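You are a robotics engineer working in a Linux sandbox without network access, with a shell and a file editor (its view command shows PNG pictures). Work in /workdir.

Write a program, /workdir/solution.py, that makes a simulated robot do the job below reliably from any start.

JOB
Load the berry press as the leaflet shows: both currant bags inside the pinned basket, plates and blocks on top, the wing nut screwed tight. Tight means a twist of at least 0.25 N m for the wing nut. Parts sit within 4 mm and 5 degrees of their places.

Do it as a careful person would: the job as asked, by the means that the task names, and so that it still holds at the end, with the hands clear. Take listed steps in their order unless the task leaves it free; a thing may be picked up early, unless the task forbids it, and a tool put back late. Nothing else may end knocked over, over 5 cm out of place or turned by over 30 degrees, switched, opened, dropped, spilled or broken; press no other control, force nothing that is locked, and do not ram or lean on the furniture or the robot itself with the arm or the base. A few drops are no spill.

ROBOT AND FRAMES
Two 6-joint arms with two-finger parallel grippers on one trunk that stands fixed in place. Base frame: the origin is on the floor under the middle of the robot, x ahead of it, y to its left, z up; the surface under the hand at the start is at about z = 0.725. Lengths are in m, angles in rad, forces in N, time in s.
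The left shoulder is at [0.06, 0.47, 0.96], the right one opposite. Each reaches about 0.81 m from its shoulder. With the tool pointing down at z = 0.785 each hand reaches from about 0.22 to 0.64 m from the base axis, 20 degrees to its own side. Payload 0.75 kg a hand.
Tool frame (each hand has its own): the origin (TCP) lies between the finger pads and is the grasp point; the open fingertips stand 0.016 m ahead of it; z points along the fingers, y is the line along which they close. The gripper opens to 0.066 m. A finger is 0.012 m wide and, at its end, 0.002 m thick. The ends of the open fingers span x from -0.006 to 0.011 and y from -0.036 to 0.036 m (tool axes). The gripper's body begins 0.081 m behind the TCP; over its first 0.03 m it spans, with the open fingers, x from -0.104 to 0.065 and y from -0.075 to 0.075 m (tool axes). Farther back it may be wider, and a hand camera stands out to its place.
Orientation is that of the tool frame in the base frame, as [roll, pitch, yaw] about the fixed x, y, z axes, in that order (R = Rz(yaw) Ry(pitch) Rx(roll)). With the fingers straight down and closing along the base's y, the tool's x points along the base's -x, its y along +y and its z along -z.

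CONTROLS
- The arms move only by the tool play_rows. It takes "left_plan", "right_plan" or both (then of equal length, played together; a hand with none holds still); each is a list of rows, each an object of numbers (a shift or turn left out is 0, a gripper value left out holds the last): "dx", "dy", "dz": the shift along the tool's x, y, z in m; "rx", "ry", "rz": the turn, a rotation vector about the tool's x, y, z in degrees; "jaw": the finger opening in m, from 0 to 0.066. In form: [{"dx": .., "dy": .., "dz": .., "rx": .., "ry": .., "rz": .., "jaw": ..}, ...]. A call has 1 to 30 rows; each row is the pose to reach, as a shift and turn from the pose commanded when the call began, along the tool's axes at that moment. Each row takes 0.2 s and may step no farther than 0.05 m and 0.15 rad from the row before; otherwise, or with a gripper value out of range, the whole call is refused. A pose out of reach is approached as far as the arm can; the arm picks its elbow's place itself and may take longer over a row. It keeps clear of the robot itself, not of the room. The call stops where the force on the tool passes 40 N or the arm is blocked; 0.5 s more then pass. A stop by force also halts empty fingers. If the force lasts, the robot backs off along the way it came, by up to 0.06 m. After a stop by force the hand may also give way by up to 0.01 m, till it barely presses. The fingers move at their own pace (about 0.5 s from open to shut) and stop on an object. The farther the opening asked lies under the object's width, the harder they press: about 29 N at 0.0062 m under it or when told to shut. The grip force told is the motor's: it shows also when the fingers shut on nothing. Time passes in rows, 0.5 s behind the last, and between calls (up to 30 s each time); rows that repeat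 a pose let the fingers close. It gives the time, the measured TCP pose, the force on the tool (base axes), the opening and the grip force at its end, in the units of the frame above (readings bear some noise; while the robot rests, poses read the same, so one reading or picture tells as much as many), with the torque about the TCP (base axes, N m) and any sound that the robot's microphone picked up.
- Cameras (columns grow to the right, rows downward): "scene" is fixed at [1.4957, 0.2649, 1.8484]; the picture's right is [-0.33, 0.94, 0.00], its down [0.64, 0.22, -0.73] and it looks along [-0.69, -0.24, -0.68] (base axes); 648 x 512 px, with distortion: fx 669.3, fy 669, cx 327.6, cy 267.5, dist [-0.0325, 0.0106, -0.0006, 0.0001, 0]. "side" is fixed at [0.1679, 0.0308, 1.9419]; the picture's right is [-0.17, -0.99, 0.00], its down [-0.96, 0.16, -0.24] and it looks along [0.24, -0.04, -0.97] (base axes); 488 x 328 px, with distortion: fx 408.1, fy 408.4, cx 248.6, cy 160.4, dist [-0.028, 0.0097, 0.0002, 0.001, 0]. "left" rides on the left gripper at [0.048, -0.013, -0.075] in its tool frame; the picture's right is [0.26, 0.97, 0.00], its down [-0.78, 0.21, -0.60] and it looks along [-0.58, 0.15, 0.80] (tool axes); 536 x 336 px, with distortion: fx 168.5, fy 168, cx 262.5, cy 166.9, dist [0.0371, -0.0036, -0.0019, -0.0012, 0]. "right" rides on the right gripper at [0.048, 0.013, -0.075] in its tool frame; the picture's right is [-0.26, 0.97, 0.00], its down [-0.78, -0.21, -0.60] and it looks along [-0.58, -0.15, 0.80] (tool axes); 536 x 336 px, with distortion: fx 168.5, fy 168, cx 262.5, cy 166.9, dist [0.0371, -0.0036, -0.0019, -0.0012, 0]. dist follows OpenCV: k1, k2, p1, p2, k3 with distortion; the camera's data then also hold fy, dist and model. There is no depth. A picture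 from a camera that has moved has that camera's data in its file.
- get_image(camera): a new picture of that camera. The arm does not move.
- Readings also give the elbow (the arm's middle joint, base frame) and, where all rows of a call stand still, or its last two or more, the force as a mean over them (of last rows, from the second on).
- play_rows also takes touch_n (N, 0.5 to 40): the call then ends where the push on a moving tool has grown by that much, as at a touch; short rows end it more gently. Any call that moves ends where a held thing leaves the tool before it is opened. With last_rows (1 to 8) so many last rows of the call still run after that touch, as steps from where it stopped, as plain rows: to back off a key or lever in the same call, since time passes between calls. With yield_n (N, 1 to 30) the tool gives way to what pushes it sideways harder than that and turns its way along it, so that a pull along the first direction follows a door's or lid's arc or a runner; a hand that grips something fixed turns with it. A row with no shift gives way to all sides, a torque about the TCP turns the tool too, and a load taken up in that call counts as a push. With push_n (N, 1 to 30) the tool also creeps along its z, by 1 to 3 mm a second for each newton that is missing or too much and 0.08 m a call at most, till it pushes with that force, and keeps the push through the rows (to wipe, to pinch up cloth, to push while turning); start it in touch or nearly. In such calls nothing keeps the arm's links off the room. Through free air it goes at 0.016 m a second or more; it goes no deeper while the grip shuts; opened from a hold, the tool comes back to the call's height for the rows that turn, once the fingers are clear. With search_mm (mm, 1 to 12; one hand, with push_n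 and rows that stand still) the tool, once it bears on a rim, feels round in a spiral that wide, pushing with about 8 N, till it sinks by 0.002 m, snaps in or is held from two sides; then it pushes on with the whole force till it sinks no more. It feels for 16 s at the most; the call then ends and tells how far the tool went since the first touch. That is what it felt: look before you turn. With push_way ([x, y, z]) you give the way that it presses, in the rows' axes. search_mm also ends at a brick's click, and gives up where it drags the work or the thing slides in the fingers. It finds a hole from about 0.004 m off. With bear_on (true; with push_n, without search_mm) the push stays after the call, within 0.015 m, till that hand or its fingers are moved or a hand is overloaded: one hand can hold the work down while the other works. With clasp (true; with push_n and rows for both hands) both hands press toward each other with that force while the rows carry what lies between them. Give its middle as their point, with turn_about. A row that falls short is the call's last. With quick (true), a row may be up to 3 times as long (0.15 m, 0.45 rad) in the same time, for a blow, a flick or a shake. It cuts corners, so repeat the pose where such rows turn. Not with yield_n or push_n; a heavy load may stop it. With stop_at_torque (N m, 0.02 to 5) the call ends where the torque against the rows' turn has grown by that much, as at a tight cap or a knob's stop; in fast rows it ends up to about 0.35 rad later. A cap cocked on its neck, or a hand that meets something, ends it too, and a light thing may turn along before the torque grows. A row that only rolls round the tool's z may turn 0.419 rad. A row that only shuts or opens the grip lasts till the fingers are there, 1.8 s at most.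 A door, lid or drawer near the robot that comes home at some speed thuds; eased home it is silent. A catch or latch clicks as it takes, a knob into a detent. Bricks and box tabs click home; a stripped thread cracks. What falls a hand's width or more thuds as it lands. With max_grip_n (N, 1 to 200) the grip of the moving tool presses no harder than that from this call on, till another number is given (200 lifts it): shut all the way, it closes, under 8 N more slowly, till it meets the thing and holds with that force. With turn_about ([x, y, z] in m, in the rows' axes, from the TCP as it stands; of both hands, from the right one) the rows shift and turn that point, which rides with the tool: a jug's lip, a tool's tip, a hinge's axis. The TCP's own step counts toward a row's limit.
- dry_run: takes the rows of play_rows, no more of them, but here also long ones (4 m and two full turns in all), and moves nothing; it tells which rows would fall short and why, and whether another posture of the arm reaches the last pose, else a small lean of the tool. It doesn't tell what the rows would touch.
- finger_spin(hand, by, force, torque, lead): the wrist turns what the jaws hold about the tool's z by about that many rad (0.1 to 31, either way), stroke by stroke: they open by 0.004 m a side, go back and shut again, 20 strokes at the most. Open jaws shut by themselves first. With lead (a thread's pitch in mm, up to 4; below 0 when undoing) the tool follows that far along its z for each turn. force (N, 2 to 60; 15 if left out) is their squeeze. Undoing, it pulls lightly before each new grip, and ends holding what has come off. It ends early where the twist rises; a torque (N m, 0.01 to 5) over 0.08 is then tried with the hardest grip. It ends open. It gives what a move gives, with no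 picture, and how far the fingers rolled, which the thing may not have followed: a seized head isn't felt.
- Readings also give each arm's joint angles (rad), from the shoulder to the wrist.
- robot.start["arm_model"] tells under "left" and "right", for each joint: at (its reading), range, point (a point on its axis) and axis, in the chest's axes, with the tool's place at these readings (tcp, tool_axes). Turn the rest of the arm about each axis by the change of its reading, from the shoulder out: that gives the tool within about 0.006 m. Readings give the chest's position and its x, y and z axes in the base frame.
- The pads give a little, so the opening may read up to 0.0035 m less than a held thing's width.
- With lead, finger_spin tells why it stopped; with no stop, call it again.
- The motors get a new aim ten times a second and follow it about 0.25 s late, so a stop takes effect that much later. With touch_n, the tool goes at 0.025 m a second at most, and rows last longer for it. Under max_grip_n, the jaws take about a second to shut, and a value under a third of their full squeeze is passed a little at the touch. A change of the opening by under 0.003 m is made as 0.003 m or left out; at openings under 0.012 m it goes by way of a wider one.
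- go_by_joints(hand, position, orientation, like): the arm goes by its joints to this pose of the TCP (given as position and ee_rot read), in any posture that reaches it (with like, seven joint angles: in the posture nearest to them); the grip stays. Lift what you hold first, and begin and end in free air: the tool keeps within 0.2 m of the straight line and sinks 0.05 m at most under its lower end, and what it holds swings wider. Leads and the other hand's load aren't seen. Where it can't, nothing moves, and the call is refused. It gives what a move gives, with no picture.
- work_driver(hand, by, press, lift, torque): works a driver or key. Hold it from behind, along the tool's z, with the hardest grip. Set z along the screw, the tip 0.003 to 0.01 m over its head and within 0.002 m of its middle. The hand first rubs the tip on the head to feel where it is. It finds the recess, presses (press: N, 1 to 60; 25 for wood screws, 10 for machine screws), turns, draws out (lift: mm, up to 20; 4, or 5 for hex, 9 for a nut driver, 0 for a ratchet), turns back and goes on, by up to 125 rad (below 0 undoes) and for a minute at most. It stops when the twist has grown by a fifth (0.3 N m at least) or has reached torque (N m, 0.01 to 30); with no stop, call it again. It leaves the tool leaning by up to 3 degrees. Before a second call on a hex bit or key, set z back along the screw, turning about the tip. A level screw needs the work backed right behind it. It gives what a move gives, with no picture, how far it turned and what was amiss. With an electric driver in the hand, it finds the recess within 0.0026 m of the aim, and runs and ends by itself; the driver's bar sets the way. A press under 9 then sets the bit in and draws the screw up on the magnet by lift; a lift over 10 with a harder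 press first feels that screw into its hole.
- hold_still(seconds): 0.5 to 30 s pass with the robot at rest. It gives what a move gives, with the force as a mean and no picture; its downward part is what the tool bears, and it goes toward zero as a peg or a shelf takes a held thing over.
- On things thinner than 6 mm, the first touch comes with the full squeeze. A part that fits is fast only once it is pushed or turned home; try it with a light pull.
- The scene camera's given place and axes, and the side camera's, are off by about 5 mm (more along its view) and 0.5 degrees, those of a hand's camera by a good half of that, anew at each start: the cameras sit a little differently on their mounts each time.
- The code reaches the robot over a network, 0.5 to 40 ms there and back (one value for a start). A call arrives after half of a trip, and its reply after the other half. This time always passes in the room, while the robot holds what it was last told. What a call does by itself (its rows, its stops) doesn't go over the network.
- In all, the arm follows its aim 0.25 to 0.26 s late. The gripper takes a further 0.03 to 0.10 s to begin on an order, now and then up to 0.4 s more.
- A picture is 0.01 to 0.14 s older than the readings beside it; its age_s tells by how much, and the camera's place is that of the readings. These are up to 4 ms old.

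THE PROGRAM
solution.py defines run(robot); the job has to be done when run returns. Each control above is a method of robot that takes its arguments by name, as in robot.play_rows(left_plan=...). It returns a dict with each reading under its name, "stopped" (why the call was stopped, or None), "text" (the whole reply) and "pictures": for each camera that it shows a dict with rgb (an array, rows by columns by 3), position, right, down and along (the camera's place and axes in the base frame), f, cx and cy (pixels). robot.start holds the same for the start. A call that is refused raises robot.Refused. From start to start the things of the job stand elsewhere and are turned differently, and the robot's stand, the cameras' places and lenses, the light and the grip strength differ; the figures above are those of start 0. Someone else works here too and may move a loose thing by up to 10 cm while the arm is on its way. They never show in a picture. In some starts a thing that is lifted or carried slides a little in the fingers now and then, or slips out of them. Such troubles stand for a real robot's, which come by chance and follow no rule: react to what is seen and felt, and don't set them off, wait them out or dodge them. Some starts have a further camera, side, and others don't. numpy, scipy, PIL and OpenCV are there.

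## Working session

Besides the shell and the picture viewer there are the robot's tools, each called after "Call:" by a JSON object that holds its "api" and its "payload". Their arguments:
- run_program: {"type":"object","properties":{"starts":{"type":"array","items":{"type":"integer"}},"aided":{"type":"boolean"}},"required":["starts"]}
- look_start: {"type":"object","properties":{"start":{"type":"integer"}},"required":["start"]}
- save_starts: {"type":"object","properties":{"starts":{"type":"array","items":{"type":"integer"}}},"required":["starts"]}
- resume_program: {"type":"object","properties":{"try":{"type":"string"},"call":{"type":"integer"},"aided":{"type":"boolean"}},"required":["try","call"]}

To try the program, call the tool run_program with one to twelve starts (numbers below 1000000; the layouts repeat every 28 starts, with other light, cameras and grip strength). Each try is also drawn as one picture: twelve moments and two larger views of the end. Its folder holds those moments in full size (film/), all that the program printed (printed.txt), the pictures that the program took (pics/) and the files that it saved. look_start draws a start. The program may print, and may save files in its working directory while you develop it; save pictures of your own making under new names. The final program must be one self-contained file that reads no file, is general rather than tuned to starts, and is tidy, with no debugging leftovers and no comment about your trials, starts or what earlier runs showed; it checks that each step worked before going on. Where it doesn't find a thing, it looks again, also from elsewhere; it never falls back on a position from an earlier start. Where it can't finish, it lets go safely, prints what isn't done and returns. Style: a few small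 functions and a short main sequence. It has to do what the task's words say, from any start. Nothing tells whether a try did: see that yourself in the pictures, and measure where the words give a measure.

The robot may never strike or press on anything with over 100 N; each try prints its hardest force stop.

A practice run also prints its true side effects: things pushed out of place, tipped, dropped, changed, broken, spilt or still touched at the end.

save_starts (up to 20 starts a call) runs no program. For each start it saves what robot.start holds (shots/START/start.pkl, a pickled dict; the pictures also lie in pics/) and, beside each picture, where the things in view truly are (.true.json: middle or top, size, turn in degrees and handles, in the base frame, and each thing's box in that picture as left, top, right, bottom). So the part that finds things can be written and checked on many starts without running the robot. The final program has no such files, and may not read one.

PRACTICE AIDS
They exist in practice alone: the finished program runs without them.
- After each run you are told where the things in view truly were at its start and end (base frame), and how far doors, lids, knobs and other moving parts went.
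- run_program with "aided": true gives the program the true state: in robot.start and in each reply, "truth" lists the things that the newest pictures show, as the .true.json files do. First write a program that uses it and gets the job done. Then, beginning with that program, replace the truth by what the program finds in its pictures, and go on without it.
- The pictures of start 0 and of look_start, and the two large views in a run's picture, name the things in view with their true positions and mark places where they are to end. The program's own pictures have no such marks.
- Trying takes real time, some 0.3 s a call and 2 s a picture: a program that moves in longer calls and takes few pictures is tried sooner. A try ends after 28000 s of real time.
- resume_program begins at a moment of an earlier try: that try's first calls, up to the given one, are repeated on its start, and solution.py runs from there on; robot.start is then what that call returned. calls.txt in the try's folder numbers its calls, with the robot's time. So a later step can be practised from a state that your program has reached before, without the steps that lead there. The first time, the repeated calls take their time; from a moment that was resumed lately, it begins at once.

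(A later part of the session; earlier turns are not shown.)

```bash
cd /workdir; cat src/a_geom.py src/b_shapes.py src/c_vision.py
```

```text
"""Loads the berry press: bags, basket halves, pins, plates, blocks, wing nut.

The hand cameras fit edge models of the parts, which also corrects the arms' readings.
Each part is then carried to its place under visual control, and checked there.
"""
from collections import namedtuple
from copy import copy
from functools import partial
from itertools import groupby, product
from operator import attrgetter

import cv2
import numpy as np
from numpy.linalg import inv, norm
from scipy.linalg import block_diag
from scipy.spatial import cKDTree
from scipy.spatial.transform import Rotation

TABLE = 0.725
MM = 0.001
DEG = np.pi / 180
DOWN = np.diag([-1.0, 1.0, -1.0, 1.0])
OPEN = 0.066
PAD = np.array([3.4, 0, 11]) * MM  # Where the fingers take hold, in the tool frame.


class Trouble(Exception):
    """A step did not work out."""


# ---------------------------------------------------------------- poses

def pose(position=(0, 0, 0), rotation=None):
    T = np.eye(4)
    T[:3, 3] = position
    if rotation is not None:
        T[:3, :3] = rotation
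    return T


def rot(vector):
    return cv2.Rodrigues(np.array(vector, float))[0]


def shift(x=0.0, y=0.0, z=0.0):
    return pose((x, y, z))


def turn(x=0.0, y=0.0, z=0.0):
    return pose(rotation=rot((x, y, z)))


def flat(x, y, yaw, z=TABLE):
    return shift(x, y, z) @ turn(z=yaw)


def heading(T):
    return np.arctan2(T[1, 0], T[0, 0])


def apply(T, points):
    return points @ np.swapaxes(T[..., :3, :3], -1, -2) + T[..., None, :3, 3]


def nudge(T, step):
    """Shifts poses by step[:3] and turns them about their origin by step[3:], in base axes."""
    T = T.copy()
    T[..., :3, :3] = rot(step[3:]) @ T[..., :3, :3]
    T[..., :3, 3] += step[:3]
    return T


def gap(A, B):
    """The nudge that takes B to A."""
    return np.r_[A[:3, 3] - B[:3, 3], Rotation.from_matrix(A[:3, :3] @ B[:3, :3].T).as_rotvec()]


def spread(length, angle):
    return np.r_[np.broadcast_to(length, 3) * MM, np.broadcast_to(angle, 3) * DEG]


# ---------------------------------------------------------------- shapes (mm, as lists of quads)

# Colours of faces that look up, with the table as 1.
COLOURS = dict(table=(1, 1, 1), red=(1.25, .52, .5), steel=(1.4, 1.35, 1.35), wood=(1.5, 1.17, .8),
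               dark=(.9, .66, .55), oak=(1.27, .94, .65), brass=(1.5, 1.12, .55), black=(.5, .48, .49),
               green=(.72, 1.15, .8), bag=(1.4, .98, 1.12), paper=(1.65, 1.6, 1.55), finger=(.4, .38, .36),
               hole=(.1, .1, .1))
MATERIALS = list(COLOURS)


def loft(rings, closed=True):
    rings = np.array(rings, float)
    ahead = np.roll(rings, -1, 1)
    quads = np.stack([rings[:-1], ahead[:-1], ahead[1:], rings[1:]], 2)
    return (quads if closed else quads[:, :-1]).reshape(-1, 4, 3)


def lathe(profile, count=16, arc=None):
    a = np.linspace(*arc, count) if arc else np.linspace(0, 2 * np.pi, count, endpoint=False)
    return loft([np.c_[r * np.cos(a), r * np.sin(a), z + 0 * a] for r, z in profile], not arc)


def tube(inner, outer, bottom, top, *rest):
    return lathe([(inner, bottom), (outer, bottom), (outer, top), (inner, top), (inner, bottom)], *rest)


def segment(radius, chord, levels):
    """A D-shaped prism; levels are (scale, height) pairs."""
    edge = np.arcsin(chord / radius)
    a = np.linspace(edge, np.pi - edge, 25)
    outline = radius * np.c_[np.cos(a), np.sin(a)]
    middle = outline.mean(0)
    levels = [(0, levels[0][1]), *levels, (0, levels[-1][1])]
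    return loft([np.c_[middle + (outline - middle) * scale, z + 0 * a] for scale, z in levels])


def box(x0, x1, y0, y1, z0, z1):
    low, high = [np.array([(x0, y0, z), (x1, y0, z), (x1, y1, z), (x0, y1, z)]) for z in (z0, z1)]
    return np.concatenate([loft([low, high]), [low[::-1], high]])


def around(quads, degrees):
    return np.concatenate([quads @ rot((0, 0, a * DEG)).T for a in degrees])


class Mesh:
    """Coloured quads, with their edges and a cloud of surface points."""

    def __init__(self, **parts):
        self.quads = np.concatenate([q for quads in parts.values() for q in quads]) * MM
        self.material = np.concatenate([[MATERIALS.index(m)] * len(q) for m in parts for q in parts[m]])
        q = self.quads
        normal = np.cross(q[:, 2] - q[:, 0], q[:, 3] - q[:, 1])
        self.normal = normal / (norm(normal, axis=1)[:, None] + 1e-15)
        corners, edges = np.round(q * 1e5 + .01).astype(int), {}
        for face in np.flatnonzero(norm(normal, axis=1) > 1e-12):
            for k in range(4):
                a, b = sorted([tuple(corners[face, k]), tuple(corners[face, (k + 1) % 4])])
                if a != b:
                    edges.setdefault((self.material[face], a, b), [face, k, face])[2] = face
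        face, k, other = np.array(list(edges.values())).T
        fold = np.where(face == other, 0, (self.normal[face] * self.normal[other]).sum(1))
        keep = fold < .9999
        self.faces, self.crease = np.c_[face, other][keep], fold[keep] < .8
        self.tails, self.heads = q[face, k][keep], q[face, (k + 1) % 4][keep]
        self.cloud, self.skin = self.cover(q), self.cover(q, 2 * MM)
        self.foot = self.cloud[self.cloud[:, 2] < 4 * MM]
        main = self.cover(q[self.material == self.material[0]])
        self.middle, self.bulk = main.mean(0), norm(main.std(0))
        self.radius = norm(self.cloud - self.middle, axis=1).max()

    @staticmethod
    def cover(quads, spacing=4 * MM):
        points = []
        for a, b, c, d in quads:
            s = np.linspace(0, 1, 2 + int(max(norm(b - a), norm(c - d)) / spacing))[:, None, None]
            t = np.linspace(0, 1, 2 + int(max(norm(d - a), norm(c - b)) / spacing))[:, None]
            points.append(((a + (b - a) * s) * (1 - t) + (d + (c - d) * s) * t).reshape(-1, 3))
        points = np.concatenate(points)
        return points[np.unique(np.round(points / spacing), axis=0, return_index=True)[1]]


def basket_half(colour, eye):
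    boards = [around(box(57, 63.2, -5.55, 5.55, 0, 100), np.linspace(13.9, 166.1, 11)),
              box(48.2, 64.9, 2, 6.2, 0, 99.9), box(-64.9, -48.2, 2, 6.2, 0, 99.9)]
    bands = [tube(63.7, 65.3, z, z + 13, 25, (.03, np.pi - .03)) for z in (12, eye)]
    eyes = around(tube(3.8, 8.5, eye + .3, eye + 12) + [77, 0, 0], (0, 180))
    return Mesh(wood=boards, **{colour: bands + [eyes]})


# Sections of a finger along the tool's z: z, x from, x to, thickness.
FINGER = np.array([(-68, -8, 24, 18.5), (-57.3, -18, 35.5, 18.5), (-53.2, -19.2, 32.4, 18.5),
                   (-39, -15.6, 20.5, 22.2), (-15, -9.6, 15.7, 12.1), (16, -1.7, 8.7, 1.2)])


def finger(side):
    rings = [[(a, .24 + (16 - z) * .043, z), (b, .24 + (16 - z) * .043, z), (b, .24 + t, z), (a, .24 + t, z)]
             for z, a, b, t in [*FINGER, (16, 3, 3, 0)]]
    return Mesh(finger=[(loft(rings) * [1, side, 1])[:, ::side]])


FINGERS = {side: finger(side) for side in (1, -1)}
SHAPES = dict(
    press=Mesh(red=[lathe([(0, 28.3), (98.2, 28.3), (99.6, 47.8), (96.3, 47.8), (94, 33.6), (0, 33.6)], 60),
                    around(box(67.5, 75, -6.9, 6.9, 33.6, 42.7), range(30, 360, 60)),
                    box(-44.3, 44.3, -6.7, 6.7, 33.6, 41.6), box(-66.9, 66.9, -1.2, 1.2, 33.6, 40.1),
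                    tube(0, 5.7, 97, 119) @ rot((np.pi / 2, 0, 0)).T + [0, 0, 33]],
               steel=[tube(0, 5.7, 33.6, 175)]),
    black=basket_half("black", 72),
    green=basket_half("green", 86),
    bag=Mesh(bag=[segment(54, 9, [(.92, 0), (.99, 7.7), (.968, 57.7), (.953, 65.9), (.948, 67.9)])]),
    plate=Mesh(wood=[segment(55.2, 7.3, [(1, 0), (1, 11.3)]), box(-37.8, 37.8, 22, 35.7, 11.3, 27.6),
                     *[box(a, b, 22, 35.7, 27.6, 33.4) for a, b in ((-37.8, -33.1), (-8.8, 8.8), (33.1, 37.8))]]),
    holder=Mesh(oak=[box(-45, 45, -25, 25, 0, 34)]),
    block=Mesh(dark=[box(-11, 11, -40, 40, 0, 23.8)]),
    nut=Mesh(black=[lathe([(0, 0), (27.1, 0), (27.1, 6.2), (16.8, 11), (14.8, 37.5), (13.4, 39.3), (6.2, 39.3)], 32),
                    around(box(13.4, 44.5, -4.1, 4.1, 21.3, 35.6), (0, 180))],
             hole=[lathe([(6.2, 39.3), (6.2, 5), (0, 5)])]),
    pin=Mesh(brass=[lathe([(0, 40.3), (7.8, 40.3), (7.8, 60.2), (5.9, 62), (0, 62)])],
             steel=[lathe([(0, 0), (1, 0), (3, 8.9), (3, 40.3)], 12)]),
    leaflet=Mesh(paper=[box(-2, 2, -210, 210, 0, 325) @ rot((0, 35 * DEG, 0)).T]))


# ---------------------------------------------------------------- pictures

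def tint(rgb):
    """Brightness and two colour axes, on which shade counts for little."""
    return np.log(np.asarray(rgb, "f4") + .08) @ np.float32([[.2, .9, .5], [.2, -.9, .5], [.2, 0, -1]])


def painted(colour, up):
    return tint(colour * (.62 + .38 * np.clip(up, -.4, 1))[..., None])


def pick(image, uv):
    """Interpolated pixel values at an array of picture positions."""
    where = uv.reshape(len(uv), -1, 2).astype("f4")
    return cv2.remap(image, where, None, cv2.INTER_LINEAR, borderMode=cv2.BORDER_REPLICATE).reshape(*uv.shape[:-1], -1)


def lookup(image, uv):
    """The pixel values nearest to a list of picture positions."""
    u, v = np.rint(uv).clip(0, np.array(image.shape[::-1]) - 1).astype(int).T
    return image[v, u]


def table_grid(cell, height=0.0):
    x, y = np.meshgrid(np.arange(.17, .88, cell), np.arange(-.66, .66, cell), indexing="ij")
    return np.stack([x, y, 0 * x + TABLE + height], -1)


class View:
    """An undistorted picture, scaled to the table's grey. T is the camera's pose."""

    def __init__(self, picture, grey):
        self.K = np.array([[picture["f"], 0, picture["cx"]], [0, picture["fy"], picture["cy"]], [0, 0, 1]])
        axes = np.c_[picture["right"], picture["down"], picture["along"]]
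        self.T = pose(picture["position"], Rotation.from_matrix(axes).as_matrix())
        rgb, inside = [cv2.undistort(image, self.K, np.array(picture["dist"]))
                       for image in (picture["rgb"], np.full(picture["rgb"].shape[:2], 255, "u1"))]
        self.valid = cv2.erode((inside > 254).astype("u1"), np.ones((5, 5)), borderValue=0) > 0
        uv = self.project(table_grid(.01)[8:42, 15:-15].reshape(-1, 3))
        uv = uv[((uv > 15) & (uv < [rgb.shape[1] - 15, .45 * rgb.shape[0]])).all(1)].astype(int)
        table = rgb[uv[:, 1], uv[:, 0]].astype("f4")
        table = table[(np.ptp(table, axis=1) < .2 * table.mean(1)) & (table.mean(1) > .4 * grey.mean())]
        self.grey = np.median(table, 0) if len(table) > 60 else grey
        self.rgb = cv2.GaussianBlur(rgb / self.grey, (0, 0), .7)
        self.tint = tint(self.rgb)
        self.soft = cv2.GaussianBlur(self.tint, (0, 0), 2)

    def pixels(self, points):
        """Picture positions of points in the camera's frame."""
        return points[..., :2] / np.maximum(points[..., 2:], 1e-4) * self.K[[0, 1], [0, 1]] + self.K[:2, 2]

    def project(self, points):
        return self.pixels(apply(inv(self.T), points))

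    def raster(self, quads):
        """For each pixel the nearest quad's number (from 1) and its inverse depth."""
        height, width = self.valid.shape
        uv = self.pixels(quads)
        normal = np.cross(quads[:, 2] - quads[:, 0], quads[:, 3] - quads[:, 1])
        offset = (normal * quads[:, 0]).sum(1)

        def spans(start, end, limit):
            start, end = np.ceil([start, end]).clip(0, limit).astype(int)
            count = np.maximum(end - start, 0)
            return count, np.arange(count.sum()) - np.repeat(np.cumsum(count) - count - start, count)

        facing = (offset < 0) & (quads[..., 2].min(1) > .004)
        count, y = spans(uv[..., 1].min(1), uv[..., 1].max(1) * facing, height)
        face = np.repeat(np.arange(len(quads)), count)
        a, b = uv[face], np.roll(uv[face], -1, 1)
        t = (y[:, None] - a[..., 1]) / (b[..., 1] - a[..., 1] + 1e-9)
        cut, hit = a[..., 0] + t * (b[..., 0] - a[..., 0]), (t >= 0) & (t <= 1)
        count, x = spans(np.where(hit, cut, 1e9).min(1), np.where(hit, cut, -1).max(1), width)
        plane = normal[face] / offset[face, None] @ inv(self.K)
        near = np.repeat(plane[:, 0], count) * x + np.repeat(plane[:, 1] * y + plane[:, 2], count)
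        buffer = np.zeros(height * width, np.int64)
        np.maximum.at(buffer, np.repeat(y * width, count) + x,
                      (near * 1e6).astype(np.int64) << 16 | np.repeat(face + 1, count))
        buffer = buffer.reshape(height, width)
        return buffer & 0xffff, (buffer >> 16).astype("f4") * 1e-6

    def relief(self):
        """Where the picture has edges, whatever their colour and contrast."""
        slope = norm([cv2.Sobel(self.tint, -1, *way) for way in ((1, 0), (0, 1))], axis=(0, 3))
        slope = (slope / (slope + .3)).astype("f4")
        return slope - cv2.GaussianBlur(slope, (0, 0), 2.5)

    def window(self, centre, radius):
        """The part of the view round a point of the room."""
        part = copy(self)
        size = int(radius * self.K[0, 0] * 1.5 / max(apply(inv(self.T), centre[None])[0, 2], .03)) + 12
        u, v = self.project(centre[None])[0].clip(0, self.valid.shape[::-1]).astype(int)
        left, top = max(u - size, 0), max(v - size, 0)
        for layer in ("valid", "rgb", "tint", "soft"):
            setattr(part, layer, getattr(self, layer)[top:v + size, left:u + size].copy())
        part.valid[[0, -1]] = part.valid[:, [0, -1]] = False
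        part.K = self.K - [[0, 0, left], [0, 0, top], [0, 0, 0]]
        return part


class Render:
    """What a view should show of bodies, given as (mesh, pose) pairs."""

    def __init__(self, view, bodies):
        self.view, self.bodies = view, bodies
        self.face, self.near = view.raster(np.concatenate([apply(inv(view.T) @ T, m.quads) for m, T in bodies]))
        self.material = material = np.concatenate([[0]] + [m.material for m, _ in bodies])
        up = np.concatenate([[1]] + [m.normal @ T[2, :3] for m, T in bodies])
        self.colour = painted(np.array(list(COLOURS.values()))[material], up)
        self.body = np.repeat(np.arange(-1, len(bodies)), [1] + [len(m.quads) for m, _ in bodies])
        fingers = (material == MATERIALS.index("finger"))[self.face].astype("u1")
        self.free = view.valid & (cv2.dilate(fingers, np.ones((9, 9))) == 0)
        self.far = cv2.erode(self.near, np.ones((3, 3)))

    def edges(self, index, spacing=4):
        """Points on a body's visible edges, with their normals and the expected step in tint."""
        view, (mesh, T) = self.view, self.bodies[index]
        M = inv(view.T) @ T
        front = (((inv(M)[:3, 3] - mesh.quads[:, 0]) * mesh.normal).sum(1) > 0)[mesh.faces]
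        a, b = apply(M, mesh.tails), apply(M, mesh.heads)
        shown = np.flatnonzero(((front[:, 0] != front[:, 1]) | mesh.crease & front[:, 0])
                               & (a[:, 2] > .01) & (b[:, 2] > .01))
        run = view.pixels(b[shown]) - view.pixels(a[shown])
        length = norm(run, axis=1).clip(1e-6, 600)
        ends = np.r_[0, np.cumsum(length)]
        along = np.arange(spacing / 2, ends[-1], spacing)
        k = np.searchsorted(ends, along) - 1
        t, edge = ((along - ends[k]) / length[k])[:, None], shown[k]
        points = mesh.tails[edge] + t * (mesh.heads - mesh.tails)[edge]
        local = apply(M, points)
        uv, normal = view.pixels(local), run[k][:, ::-1] * [1, -1] / norm(run[k], axis=1)[:, None].clip(1e-6)
        step = self.colour[lookup(self.face, uv + 1.3 * normal)] - self.colour[lookup(self.face, uv - 1.3 * normal)]
        free = view.valid if mesh in FINGERS.values() else self.free
        ok = lookup(free, uv) & (lookup(self.far, uv) * (local[:, 2] - .0015) < 1) & (norm(step, axis=1) > .08)
        return Edges(view, points[ok], uv[ok], normal[ok], step[ok])

    def shown(self, index):
        """The share of a body that lies in the picture and is not hidden by others."""
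        mesh, T = self.bodies[index]
        uv = self.view.project(apply(T, mesh.cloud[::3]))
        return (lookup(self.free, uv) & np.isin(self.body[lookup(self.face, uv)], (-1, index))).mean()

    def likeness(self, index):
        """How well the picture's colours agree with a body's, from 0 to 1."""
        mask = (self.body[self.face] == index) & self.free
        miss = self.view.tint[mask] - self.colour[self.face[mask]]
        return np.exp(-(miss ** 2).sum(1) / .12).sum() / (mask.sum() + 1)

    def gain(self, index):
        """How many pixels a body explains better than the bare table does."""
        mask = (self.body[self.face] == index) & self.free
        body, table = [np.exp(-((self.view.tint[mask] - colour) ** 2).sum(1) / .06).sum()
                       for colour in (self.colour[self.face[mask]], self.colour[0])]
        return body - table

    def search(self, indices, scatter, pivot, tries=400):
        """The nudge of these bodies about a pivot that best lays their outlines on the picture's."""
        view, edges = self.view, [self.edges(k) for k in indices]
        if sum(len(e.uv) for e in edges) < LEAST_EDGES:
            return np.zeros(6)
        points = np.concatenate([apply(self.bodies[k][1], e.points) for k, e in zip(indices, edges)])
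        uv, across = np.concatenate([e.uv for e in edges]), 3 * np.concatenate([e.normal for e in edges])
        drawn = cv2.GaussianBlur(self.colour[self.face], (0, 0), 2)
        step = pick(drawn, uv + across) - pick(drawn, uv - across)
        weight = (step ** 2).sum(1) + 1e-6
        random = np.random.default_rng(0)
        k = random.choice(len(points), min(tries // 3, 200), p=weight / weight.sum())
        points, across, step, weight = points[k] - pivot, across[k], step[k], weight[k]
        best, free = np.zeros((1, 6)), self.free.astype("f4")
        for scale in (1, .4, .2, .1):
            z = np.r_[best, best[random.integers(len(best), size=tries)] + scale * random.normal(size=(tries, 6))]
            turns = Rotation.from_rotvec(z[:, 3:] * scatter[3:]).as_matrix()
            uv = view.project(points @ turns.transpose(0, 2, 1) + (z[:, :3] * scatter[:3] + pivot)[:, None])
            seen, found = pick(free, uv)[..., 0], pick(view.soft, uv + across) - pick(view.soft, uv - across)
            match = (2 * (found * step).sum(2) / ((found ** 2).sum(2) + weight)).clip(0) ** 2
            score = (match * seen + .15 * (1 - seen)).mean(1) - .002 * (z ** 2).sum(1)
            best = z[np.argsort(-score)[:int(2 + 25 * scale)]]
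        return best[0] * scatter


class Edges:
    """Model edge points, and the edges of the picture that lie across them."""

    def __init__(self, view, points, uv, normal, step):
        self.view, self.points, self.uv, self.normal, self.step = view, points, uv, normal, step

    def scan(self, reach):
        offsets = np.arange(-reach - 2, reach + 3.)
        line = self.uv[:, None] + offsets[:, None] * self.normal[:, None]
        aside = 1.3 * self.normal[:, None, ::-1] * [1, -1]

        def slope(image):
            profile = (pick(image, line) + pick(image, line + aside) + pick(image, line - aside)) / 3
            return profile[:, 2:] - profile[:, :-2]

        size, g = norm(self.step, axis=1)[:, None], slope(self.view.tint)
        r = ((g * self.step[:, None]).sum(2) / size).clip(0) ** 2 / (norm(g, axis=2) + 1e-3)
        peak = r[:, 1:-1]
        self.strength = ((peak >= r[:, :-2]) & (peak > r[:, 2:])) * peak ** 2 / (peak ** 2 + (.3 * size) ** 2 + .0009)
        g = slope(self.view.rgb)
        a, b, c = [(part * g[:, 1:-1]).sum(2) for part in (g[:, :-2], g[:, 1:-1], g[:, 2:])]
        self.offsets = offsets[2:-2] + (.5 * (c - a) / (2 * b - a - c).clip(1e-6)).clip(-1, 1)
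        return self

    def pull(self, T, blur):
        """For the body at T: normal equations for nudging it onto the picture's edges, and the share that fits."""
        view, world = self.view, apply(T, self.points)
        local = apply(inv(view.T), world)
        now = ((view.pixels(local) - self.uv) * self.normal).sum(1)
        weights = self.strength * np.exp(-.5 * ((self.offsets - now[:, None]) / blur) ** 2)
        total = weights.sum(1)
        miss, trust = (weights * self.offsets).sum(1) / (total + 1e-9) - now, total / (total + .15)
        g = self.normal * view.K[[0, 1], [0, 1]] / local[:, 2:]
        g = np.c_[g, -(g * local[:, :2]).sum(1) / local[:, 2]] @ view.T[:3, :3].T
        J = np.c_[g, np.cross(world - T[:3, 3], g)]
        # Errors along one outline are alike, so many points tell little more than some dozens.
        weighted = J.T * trust / (blur ** 2 * (3 + trust.sum() / 25))
        return weighted @ J, weighted @ miss, trust.mean()


# Rounds of edge fitting: how many pixels to scan, and the blurs to use in turn.
ROUNDS = ((8, (4, 4, 3, 2, 2)), (5, (2, 2, 1.5, 1.5)), (3, (1.2, 1.2, 1, 1)))
LEAST_EDGES = 12


def lever(point, pivot):
    """Turns a nudge about a pivot into the same nudge about another point."""
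    A = np.eye(6)
    A[:3, 3:] = np.cross(point - pivot, np.eye(3))
    return A


def fit(view, mesh, start, scatter, others):
    """Fits one body among others to the view. Gives its pose and how good the fit is."""
    T, prior, share = start, np.diag(1 / scatter ** 2), 0
    for reach, blurs in ROUNDS:
        render = Render(view, [(mesh, T)] + others)
        edges = render.edges(0, 3)
        if len(edges.uv) < LEAST_EDGES:
            return T, 0
        edges.scan(reach)
        for blur in blurs:
            H, b, share = edges.pull(T, blur)
            T = nudge(T, np.linalg.solve(H + prior, b - prior @ gap(T, start)))
    return T, share * render.likeness(0) ** .5


def finger_bodies(tool, width):
    return [(mesh, tool @ shift(y=side * width / 2)) for side, mesh in FINGERS.items()]


def camera_mount(view, read, width):
    """The camera's pose in the tool frame, from the fingers' outlines."""
    view.T = given = inv(read) @ view.T
    bodies, prior = finger_bodies(np.eye(4), width), np.diag(1 / spread(2.5, .25) ** 2)
    for reach, blurs in ((14, (7, 7, 5, 5, 3.5, 3.5)), *ROUNDS):
        render = Render(view, bodies)
        edges = [render.edges(k).scan(reach) for k in (0, 1)]
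        for blur in blurs:
            H, b = prior, -prior @ gap(view.T, given)
            for edge, (_, T) in zip(edges, bodies):
                A = -lever(T[:3, 3], view.T[:3, 3])
                part = edge.pull(T, blur)
                H, b = H + A.T @ part[0] @ A, b + A.T @ part[1]
            view.T = nudge(view.T, np.linalg.solve(H, b))
    return view.T
```

```bash
cd /workdir; cat src/d_world.py src/e_arm.py
```

```text
# ---------------------------------------------------------------- where things are

COUNTS = dict(press=1, leaflet=1, black=1, green=1, bag=2, holder=1, plate=2, block=2, nut=1, pin=2)
WOBBLE = spread(1.5, .4)
ON_TABLE = spread((20, 20, .3), (.2, .2, 15))
GOOD_FIT = dict(press=.42, leaflet=.35, black=.4, green=.4, bag=.45, holder=.5, plate=.45, block=.5, nut=.45, pin=.4)
# Changes of pose that leave a thing looking much the same, to be tried in stages.
STAVES = [[turn(z=k * 15.2 * DEG) for k in range(-2, 3)]]
LOOKALIKES = dict(press=[[turn(z=a * DEG) for a in angles] for angles in (range(0, 180, 12), range(0, 360, 60))],
                  black=STAVES, green=STAVES, pin=[[np.eye(4), shift(z=.102) @ turn(x=np.pi)]])


def resting(kind):
    """How a thing rests on the table, with its middle over the origin."""
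    mesh = SHAPES[kind]
    T = turn(x=90 * DEG * (kind == "pin")) @ pose(-mesh.middle)
    return shift(z=-min(apply(T, mesh.cloud)[:, 2].min(), T[2, 3])) @ T


Hint = namedtuple("Hint", "weight kind spot")
Find = namedtuple("Find", "score gain kind T whole")


class Thing:
    def __init__(self, kind, slot):
        self.kind, self.mesh, self.slot = kind, SHAPES[kind], slot
        self.T = None
        self.fit, self.clear, self.seatings = None, False, 0
        self.loose = kind != "leaflet"

    @property
    def middle(self):
        return apply(self.T, self.mesh.middle[None])[0]

    def slop(self, view):
        """The covariance of what flaws of the model and of the picture do to one fit."""
        way = self.middle - view.T[:3, 3]
        L = lever(self.T[:3, 3], self.middle)
        shifts = (way @ way) * (np.outer(way, way) * (.002 / self.mesh.bulk) ** 2 + np.eye(3) * .001 ** 2)
        doubt = block_diag(shifts, np.eye(3) * (.4 * DEG + norm(way) * .002 / self.mesh.bulk) ** 2)
        return L @ doubt @ L.T * dict(bag=6, leaflet=400).get(self.kind, 1)


class World:
    """The poses of all things and the errors of the arms' readings, in one Kalman filter."""

    def __init__(self, robot, arms):
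        self.robot, self.arms = robot, arms
        kinds = [kind for kind, count in COUNTS.items() for _ in range(count)]
        self.things = [Thing(kind, slice(24 + 6 * k, 30 + 6 * k)) for k, kind in enumerate(kinds)]
        self.P = np.eye(24 + 6 * len(kinds))
        self.hints, self.placed, self.extent = [], {}, None
        for k, arm in enumerate(arms):
            arm.slot, arm.seen = slice(12 * k, 12 * k + 12), arm.read
            # The joints' offsets nearly cancel at the tool, in the middle of its workspace.
            S = arm.sway(shift(.5, .2 * arm.side, TABLE + .1) @ DOWN)[:3, :6] / (3 * MM)
            self.P[arm.slot, arm.slot] = block_diag(inv(np.eye(6) / (3 * DEG) ** 2 + S.T @ S), np.diag(WOBBLE ** 2))

    def known(self, *kinds):
        return [t for t in self.things if t.T is not None and (not kinds or t.kind in kinds)]

    def missing(self):
        return [t for t in self.things if t.T is None]

    def loosen(self, node, T, scatter, frame=None):
        """Adds doubt about a pose: scatter holds in the axes and about the origin of frame."""
        frame = pose(T[:3, 3]) if frame is None else frame
        L = lever(T[:3, 3], frame[:3, 3]) @ np.kron(np.eye(2), frame[:3, :3]) * scatter
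        self.P[node.slot, node.slot] += L @ L.T

    def put(self, thing, T, scatter, frame=None):
        thing.T = T
        self.P[thing.slot] = self.P[:, thing.slot] = 0
        self.loosen(thing, T, scatter, frame)

    def doubt(self, arm):
        """The covariance of the tool's pose."""
        S = arm.sway(arm.read)
        return S @ self.P[arm.slot, arm.slot] @ S.T

    def bodies(self, arm, things):
        return [(t.mesh, t.T) for t in things] + finger_bodies(arm.true, arm.width)

    def predict(self, arm):
        """Takes the arm's way since its last picture into account."""
        way = gap(arm.read, arm.seen)
        far = min(norm(way[:3]) / .25 + norm(way[3:]) / 1.5, 1.5)
        kept, wobble, A = .96 * np.exp(-far), slice(arm.slot.start + 6, arm.slot.stop), np.eye(len(self.P))
        arm.errors[6:] *= kept
        A[wobble] *= kept
        if arm.load:
            A[arm.load.slot, arm.load.slot] = np.kron(np.eye(2), rot(way[3:]))
        self.P = A @ self.P @ A.T
        self.P[wobble, wobble] += np.diag(WOBBLE ** 2) * (1 - kept ** 2)
        if arm.load:
            arm.load.T = arm.true @ arm.in_hand
        for thing in self.known():
            self.loosen(thing, thing.T, spread((.3, .3, .03), (.03, .03, .3)))
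        arm.seen = arm.read
        return far

    def correct(self, arm, view, things, step):
        arm.errors += step[arm.slot]
        view.T = arm.true @ arm.mount
        if arm.load:
            arm.load.T = arm.true @ arm.in_hand
        for thing in things:
            thing.T = nudge(thing.T, step[thing.slot])
        if arm.load:
            arm.in_hand = inv(arm.true) @ arm.load.T

    def update(self, arm, view, coarse=False, slid=False):
        """Lays the known things' edges on the picture, and notes how well each one fits."""
        things, prior = self.known(), inv(self.P)
        view.T = arm.true @ arm.mount
        total, S = np.zeros(len(prior)), arm.sway(arm.read)
        if coarse:
            render, doubt = Render(view, self.bodies(arm, things)), self.doubt(arm)
            fixed = [k for k, t in enumerate(things) if t is not arm.load]
            step = render.search(fixed, np.sqrt(np.diag(doubt)) + spread(1.5, .2), arm.true[:3, 3], 700)
            total[arm.slot] = -self.P[arm.slot, arm.slot] @ S.T @ np.linalg.solve(doubt, step)
            if slid:
                step = render.search([things.index(arm.load)], spread(2.5, 4), arm.true[:3, 3])
                total[arm.load.slot] = lever(arm.load.T[:3, 3], arm.true[:3, 3]) @ step
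            self.correct(arm, view, things, total)
        for reach, blurs in ROUNDS:
            render = Render(view, self.bodies(arm, things))
            edges = {t: render.edges(k) for k, t in enumerate(things)}
            edges = {t: e.scan(reach) for t, e in edges.items() if len(e.uv) >= LEAST_EDGES}
            for blur in blurs:
                H, b, shares = prior.copy(), -prior @ total, {}
                for thing, edge in edges.items():
                    A = np.zeros((6, len(b)))
                    A[:, thing.slot] = np.eye(6)
                    if thing is not arm.load:
                        A[:, arm.slot] = -lever(thing.T[:3, 3], arm.read[:3, 3]) @ S
                    part, pull, shares[thing] = edge.pull(thing.T, blur)
                    K = A.T @ inv(np.eye(6) + part @ thing.slop(view)) * (slid or thing is not arm.load)
                    H += K @ part @ A
                    b += K @ pull
                step = np.linalg.solve(H, b)
                total += step
                self.correct(arm, view, things, step)
        self.P = inv(H)
        for k, thing in enumerate(things):
            thing.fit = shares[thing] * render.likeness(k) ** .5 if thing in shares else None
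            thing.clear = thing in shares and render.shown(k) > .7 and near(view, thing.middle)

    def look(self, arm, anew=()):
        """Takes a picture, brings everything up to date with it, and looks anew for what does not fit."""
        view, far, load = arm.picture(), self.predict(arm), arm.load
        small = load is not None and load.kind == "pin"
        slid = load is not None and (arm.imprint is None or shifted(view, *arm.imprint, slack=small))
        if slid:
            self.loosen(load, load.T, spread((1.5, .6, 1.5), (1.2, 3.5, 1.5)) / (1 + small), arm.true @ pose(PAD))
        self.update(arm, view, far > .25 or slid, slid)
        if slid:
            render = Render(view, self.bodies(arm, [load]))
            mask = render.material[render.face] == MATERIALS.index("brass") if small else render.body[render.face] == 0
            arm.imprint = view.relief(), cv2.dilate(mask.astype("f4"), np.ones((5, 5))) * render.free
        doubtful = {t: (t.T, t.middle) for t in self.known()
                    if t.loose and t is not arm.load and (t in anew or t.clear and t.fit < .85 * GOOD_FIT[t.kind])}
        for thing in doubtful:
            thing.T = None
        self.discover(arm, view, [(thing.kind, [T]) for thing, (T, _) in doubtful.items()])
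        for thing, (T, spot) in doubtful.items():
            if thing.T is None and (thing.fit or 0) > .7 * GOOD_FIT[thing.kind] and not self.taken(spot):
                thing.T = T
            elif thing.T is None:
                self.hints.append(Hint(2, thing.kind, spot))
        return view

    def taken(self, spot):
        """Whether a known thing is at this spot or covers it."""
        ways = [apply(t.T, t.mesh.cloud) - spot for t in self.known() if t.kind != "leaflet"]
        return (any(norm((spot - t.middle)[:2]) < .02 for t in self.known())
                or any(((norm(way[:, :2], axis=1) < .003) & (way[:, 2] > .01)).sum() for way in ways))

    def identify(self, arm, view, kind, guesses):
        """The best fit of a thing of this kind, starting from some guesses of its pose."""
        mesh, others = SHAPES[kind], self.bodies(arm, self.known())
        lean = np.sqrt(np.diag(self.doubt(arm))[3:5].max()) / DEG

        def attempt(start):
            part = view.window(apply(start, mesh.middle[None])[0], mesh.radius)
            scatter = np.maximum(settled(kind, start)[1] / 2, spread((0, 0, 1 + 2 * lean), (lean, lean, 12)))
            T, score = fit(part, mesh, start, scatter, others)
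            render = Render(part, [(mesh, T)] + others)
            whole = render.shown(0) > (.15 if kind == "leaflet" else .7)
            return Find(score, render.gain(0), kind, T, whole)

        best = max(map(attempt, guesses), key=attrgetter("score"), default=Find(0, 0, kind, None, False))
        for changes in LOOKALIKES.get(kind, ()) if best.score > .15 else ():
            best = max((attempt(best.T @ change) for change in changes), key=attrgetter("score"))
        return best

    def unexplained(self, arm, view):
        """The tint, against the table's, of what no known thing covers; and what the fingers leave free."""
        render = Render(view, self.bodies(arm, self.known()))
        mask = render.free & (cv2.dilate((render.face > 0).astype("u1"), np.ones((3, 3))) == 0)
        return (view.tint - tint((1, 1, 1))) * mask[..., None], render.free

    def candidates(self, arm, view, kind):
        """Groups of poses at which the view may show a thing of this kind that is not known yet."""
        if kind == "leaflet":
            bodies = self.bodies(arm, self.known())
            behind = [flat(p.T[0, 3] + .2, p.T[1, 3], 0) for p in self.known("press")]
            return [[nudge(T, Render(view, [(SHAPES[kind], T)] + bodies).search(
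                [0], spread((40, 60, 0), (0, 0, 7)), T[:3, 3], 1000))] for T in behind if near(view, T[:3, 3])]
        contrast, free = self.unexplained(arm, view)
        return ([matches(view, contrast, kind, spot) for spot in spots(view, contrast, free, kind)]
                + [propped(view, t.T) for t in self.known("holder") if kind == "pin" and near(view, t.middle)])

    def discover(self, arm, view, leads=()):
        """Searches a view for things whose place is not known. What explains most of a spot gets it."""
        kinds = [kind for kind in COUNTS if any(t.kind == kind for t in self.missing())]
        leads = [*leads] + [(kind, guesses) for kind in kinds for guesses in self.candidates(arm, view, kind)]
        finds = [self.identify(arm, view, *lead) for lead in leads]
        claimed, count = [], len(self.known())
        for find in sorted(finds, key=lambda find: -find.gain * find.score):
            wanted = [t for t in self.missing() if t.kind == find.kind]
            if find.score < .6 * GOOD_FIT[find.kind] or not wanted:
                continue
            spot = apply(find.T, SHAPES[find.kind].middle[None])[0]
            if self.taken(spot) or any(norm(spot - other) < .03 for other in claimed):
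                continue
            claimed.append(spot)
            if find.whole and find.score > GOOD_FIT[find.kind]:
                self.put(wanted[0], *settled(find.kind, find.T))
            else:
                self.hints.append(Hint(find.score / GOOD_FIT[find.kind], find.kind, spot))
        if len(self.known()) > count:
            self.update(arm, view)


def shifted(view, relief, mask, slack):
    """Whether the edges of an earlier picture fit better away from where they were, by more than slack pixels."""
    now = np.pad(view.relief(), 12)
    match = cv2.matchTemplate(now, relief * mask, cv2.TM_CCORR) / np.sqrt(cv2.matchTemplate(now ** 2, mask, cv2.TM_CCORR) + .01)
    return match[12 - slack:13 + slack, 12 - slack:13 + slack].max() < .88 * match.max()


def near(view, point):
    """Whether the view looks down on a point steeply enough to tell what lies there."""
    way = point - view.T[:3, 3]
    return norm(way[:2]) < -way[2]


def spots(view, contrast, free, kind):
    """Places, with table round them, whose colour suggests a thing of this kind."""
    mesh, cell = SHAPES[kind], .005
    grid = table_grid(cell, apply(resting(kind), mesh.middle[None])[0, 2])
    colour, plain = np.array(COLOURS[MATERIALS[mesh.material[0]]]), (contrast ** 2).sum(2)
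    miss = [((contrast + tint((1, 1, 1)) - painted(colour, np.array(up))) ** 2).sum(2) for up in (0, 1)]
    alike = (np.minimum(*miss) < np.minimum(plain, .1)).astype("f4")
    blur = .45 * mesh.bulk / cell
    blobs = cv2.GaussianBlur(pick(alike, view.project(grid))[..., 0], (0, 0), blur)
    peaks = (blobs == cv2.dilate(blobs, np.ones((2 * int(2 * blur) + 1,) * 2))) & (blobs > .15)
    a, found = np.arange(0, 360, 15) * DEG, []
    for spot in grid[peaks][np.argsort(-blobs[peaks])]:
        ring = view.project(spot + min(mesh.radius + .01, .12) * np.c_[np.cos(a), np.sin(a), 0 * a])
        shown = lookup(free, ring)
        if near(view, spot) and shown.mean() > .4 and (lookup(plain, ring)[shown] < .1).mean() > (.5 * (kind != "press")):
            found.append(spot)
    return found[:4]


def matches(view, contrast, kind, spot):
    """The three poses of a thing near a spot whose colours best explain the picture."""
    mesh, rest, found = SHAPES[kind], resting(kind), []
    part = view.window(spot, mesh.radius)
    left, top = (view.K - part.K)[:2, 2].round().astype(int)
    seen = contrast[top:, left:][:part.valid.shape[0], :part.valid.shape[1]]
    slack = int(min(seen.shape[:2]) * .2) + 1
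    seen = cv2.copyMakeBorder(seen, *[slack] * 4, cv2.BORDER_CONSTANT, value=0)
    for yaw in np.arange(0, dict(press=15, block=180, holder=180, nut=180).get(kind, 360), 15) * DEG:
        T = flat(*spot[:2], yaw) @ rest
        middle = apply(T, mesh.middle[None])[0]
        render = Render(part, [(mesh, T)])
        drawn = (render.colour - render.colour[0])[render.face]
        _, best, _, where = cv2.minMaxLoc(2 * cv2.matchTemplate(seen, drawn, cv2.TM_CCORR) - (drawn ** 2).sum())
        ray = part.T[:3, :3] @ inv(part.K) @ np.r_[part.project(middle[None])[0] + where - slack, 1]
        found.append((best, pose(part.T[:3, 3] + ray * (middle[2] - part.T[2, 3]) / ray[2] - middle) @ T))
    return [T for best, T in sorted(found, key=lambda match: -match[0])[:3] if best > 0]


def propped(view, holder):
    """Poses of a pin that leans on the holder's edge and has its head where the picture is yellowest."""
    poses = np.array([holder @ turn(z=side * 90 * DEG) @ shift(along * MM, out * MM) @ turn(x=25 * DEG)
                      for side, (out, width) in enumerate(((47, 45), (67, 25)) * 2) for along in range(-width, width + 1, 4)])
    yellow = pick(view.tint, view.project(apply(poses, SHAPES["pin"].middle[None])))[:, 0] @ [0, -1, 1]
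    return [poses[k] for k in np.argsort(-yellow)[:3] if yellow[k] > .3]


def settled(kind, T):
    """The pose of rest on the table that is nearest to T, and the doubt about it. A propped pin stays as it is."""
    if kind == "pin" and T[2, 2] > .5:
        return T, spread((20, 20, 2), 15)
    rest, middle = resting(kind), apply(T, SHAPES[kind].middle[None])[0]
    R = T[:3, :3] @ rest[:3, :3].T
    return flat(*middle[:2], np.arctan2(R[1, 0] - R[0, 1], R[0, 0] + R[1, 1])) @ rest, ON_TABLE


# ---------------------------------------------------------------- arms

def eased(rows):
    """Shares of a way that takes about that many rows at full pace, and begins and ends gently."""
    t = np.linspace(0, 1, int(1.5 * rows) + 3)[1:]
    return np.sin(t * np.pi / 2) ** 2


def straight(start, end, pace=0.03):
    step = gap(end, start)
    return [nudge(start, step * t) for t in eased(max(norm(step[:3]) / pace, norm(step[3:]) / 0.1))]


def wiggle(T, reach):
    """Poses that spiral out from T, sideways and in heading, and back again."""
    t = np.linspace(0, 1, 28)[1:]
    size, a = reach * np.minimum(1, 4 * np.minimum(t, 1 - t)), 6 * np.pi * t
    return [nudge(T, step) for step in np.c_[np.cos(a), np.sin(a), 0 * a, 0 * a, 0 * a, .6 * np.sin(a * 2 / 3)]
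            * size[:, None] * spread(1, 1)] if reach else []


class Arm:
    """One arm: kinematics, and moves that make up for the friction in its joints."""

    LOWEST = np.array([-2.0, -0.3, 0.33, -2.2, 0.25, -2.95])
    HIGHEST = np.array([2.0, 2.2, 2.5, 2.2, 2.1, 2.95])
    LAG = np.array([[-.13, .25, -.8, -.2, -.2, -.2], [.13, 2.65, .05, .2, .2, .2]]) * DEG
    LAG_RANGE = np.array([.15, .6, .6, .2, .3, .2]) * DEG

    def __init__(self, robot, name):
        model = robot.start["arm_model"][name]
        shoulder, elbow, wrist = np.array(model["point"])[[1, 3, 5]]
        self.robot, self.name = robot, name
        self.side = np.sign(shoulder[1])
        self.shoulder = shoulder + robot.start["chest position"]
        self.upper, self.fore, self.hand = norm([elbow - shoulder, wrist - elbow, model["tcp"] - wrist], axis=1)
        self.lag = self.LAG.copy()
        self.jaw = OPEN
        self.errors = np.zeros(12)  # Offsets of the six joints, and a nudge of the tool for all else.
        self.mounts, self.mount, self.grey = [], None, np.full(3, 140, "f4")
        self.load = self.in_hand = self.imprint = None
        self.note(robot.start)
        self.sent = self.read

    @property
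    def true(self):
        """Where the tool really is, as far as the pictures tell."""
        return self.reached(self.joints(self.read))

    def picture(self):
        """Takes a picture. The first few also serve to find out how the camera sits on the hand."""
        view = View(self.robot.get_image(camera=self.name)["pictures"][self.name], self.grey)
        self.grey = view.grey
        if len(self.mounts) < 7:
            self.mounts.append(camera_mount(copy(view), self.read, self.width))
            self.mount = nudge(self.mounts[0], np.median([gap(m, self.mounts[0]) for m in self.mounts], 0))
        return view

    def joints(self, T):
        """Azimuth, lift, elbow bend, forearm roll, wrist pitch and spin for tool poses."""
        a, b = self.upper, self.fore
        wrist = T[..., :3, 3] - self.hand * T[..., :3, 2] - self.shoulder
        far = norm(wrist, axis=-1)
        azimuth = np.arctan2(wrist[..., 1], wrist[..., 0])
        bend = np.arccos(((far ** 2 - a * a - b * b) / (2 * a * b)).clip(-1, 1))
        lift = np.arcsin(wrist[..., 2] / far) + np.arctan2(b * np.sin(bend), a + b * np.cos(bend))
        forearm = Rotation.from_euler("ZY", np.stack([azimuth, bend - lift], -1)).inv().as_matrix()
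        G = forearm @ T[..., :3, :3] @ rot((0, -np.pi / 2, 0))
        return np.stack([azimuth, lift, bend, np.arctan2(G[..., 1, 0], -G[..., 2, 0]),
                         np.arccos(G[..., 0, 0].clip(-1, 1)), np.arctan2(G[..., 0, 1], G[..., 0, 2])], -1)

    def tool(self, q):
        azimuth = rot((0, 0, q[0]))
        forearm = azimuth @ rot((0, q[2] - q[1], 0))
        R = forearm @ Rotation.from_euler("XYX", q[3:]).as_matrix() @ rot((0, np.pi / 2, 0))
        elbow = self.shoulder + self.upper * azimuth @ [np.cos(q[1]), 0, np.sin(q[1])]
        return pose(elbow + self.fore * forearm[:, 0] + self.hand * R[:, 2], R)

    def reached(self, readings):
        return nudge(self.tool(readings + self.errors[:6]), self.errors[6:])

    def readings(self, T):
        """What the joints read with the tool at these true poses, or as near to them as it reaches."""
        return self.joints(self.within_reach(nudge(T, -self.errors[6:]))) - self.errors[:6]

    def sway(self, T):
        """How each of the errors nudges the tool at a pose."""
        q = self.joints(T)
        return np.c_[np.transpose([gap(self.tool(q + 1e-5 * e), self.tool(q)) / 1e-5 for e in np.eye(6)]), np.eye(6)]

    def within_reach(self, T):
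        """Draws poses in toward the shoulder where the elbow would be nearly straight."""
        wrist = T[..., :3, 3] - self.hand * T[..., :3, 2] - self.shoulder
        longest = (self.upper + self.fore) * np.cos(self.LOWEST[2] / 2)
        share = np.sqrt(longest ** 2 - wrist[..., 2:] ** 2) / norm(wrist[..., :2], axis=-1, keepdims=True)
        T = T.copy()
        T[..., :2, 3] -= wrist[..., :2] * (1 - share).clip(0)
        return T

    def margin(self, T):
        """How far (rad) the joints stay from their limits with the tool at these true poses."""
        q = self.joints(T) - self.errors[:6]
        return np.minimum(q - self.LOWEST, self.HIGHEST - q).min(-1)

    def note(self, reply):
        rotation = Rotation.from_euler("xyz", reply[self.name + "_ee_rot"]).as_matrix()
        self.read = pose(reply[self.name + "_position"], rotation)
        self.width = reply[self.name + "_width"]
        self.reply = reply

    def jump(self, T):
        """Goes to a pose by the joints, which also makes the commanded pose known."""
        angles = Rotation.from_matrix(T[:3, :3]).as_euler("xyz")
        self.note(self.robot.go_by_joints(hand=self.name, position=T[:3, 3].tolist(), orientation=angles.tolist()))
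        self.sent = T

    def play(self, aims, **guard):
        """Commands these poses one after the other, in rows short enough for the robot."""
        poses = [self.sent]
        for aim in aims:
            last, step = poses[-1], gap(aim, poses[-1])
            count = int(max(norm(step[:3]) / 0.048, norm(step[3:]) / 0.145)) + 1
            poses += [nudge(last, step * (k + 1) / count) for k in range(count)]
        for first in range(1, len(poses), 30):
            steps = [gap(inv(self.sent) @ T, np.eye(4)) / spread(1000, 1) for T in poses[first:first + 30]]
            rows = [dict(zip(("dx", "dy", "dz", "rx", "ry", "rz"), step.tolist()), jaw=self.jaw) for step in steps]
            self.note(self.robot.play_rows(**{self.name + "_plan": rows}, **guard))
            self.sent = poses[first + len(rows) - 1]
            if self.reply["stopped"] or norm(gap(self.sent, self.read)[:3]) > .08:
                reason = self.reply["stopped"] or "it fell short"
                self.jump(self.read)
                raise Trouble(f"the {self.name} arm was stopped: {reason}")

    def follow(self, path, free=True, **guard):
        """Leads the tool through poses. Each joint is commanded ahead by its lag for the way that it moves.

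        The shoulder's lag grows with the reach. In free air, what is left of the error corrects the lags.
        """
        at, aim, way, aims = self.joints(self.read), self.joints(self.sent), np.full(6, -1), []
        for q, T in zip(self.readings(np.array(path)), path):
            moves, lag = np.abs(q - at) > 0.05 * DEG, self.lag.copy()
            lag[:, 1] *= .4 + 1.2 * norm((T[:3, 3] - self.shoulder)[:2])
            way = np.where(moves, q > at, way)
            aim = np.where(moves, q + lag[way, range(6)], aim)
            at = np.where(moves, q, at)
            aims.append(self.tool(aim))
        self.play(aims + aims[-1:], **guard)
        if free:
            moved = np.flatnonzero(way >= 0)
            self.lag[way[moved], moved] += 0.3 * (at - self.joints(self.read))[moved]
            self.lag = self.lag.clip(self.LAG - self.LAG_RANGE, self.LAG + self.LAG_RANGE)

    def line(self, goal, pace=0.02, free=True):
        self.follow(straight(self.true, goal, pace), free)

    def grip(self, opening):
        self.jaw = float(np.clip(opening, 0, OPEN))
        self.play([self.sent] * 3)
```

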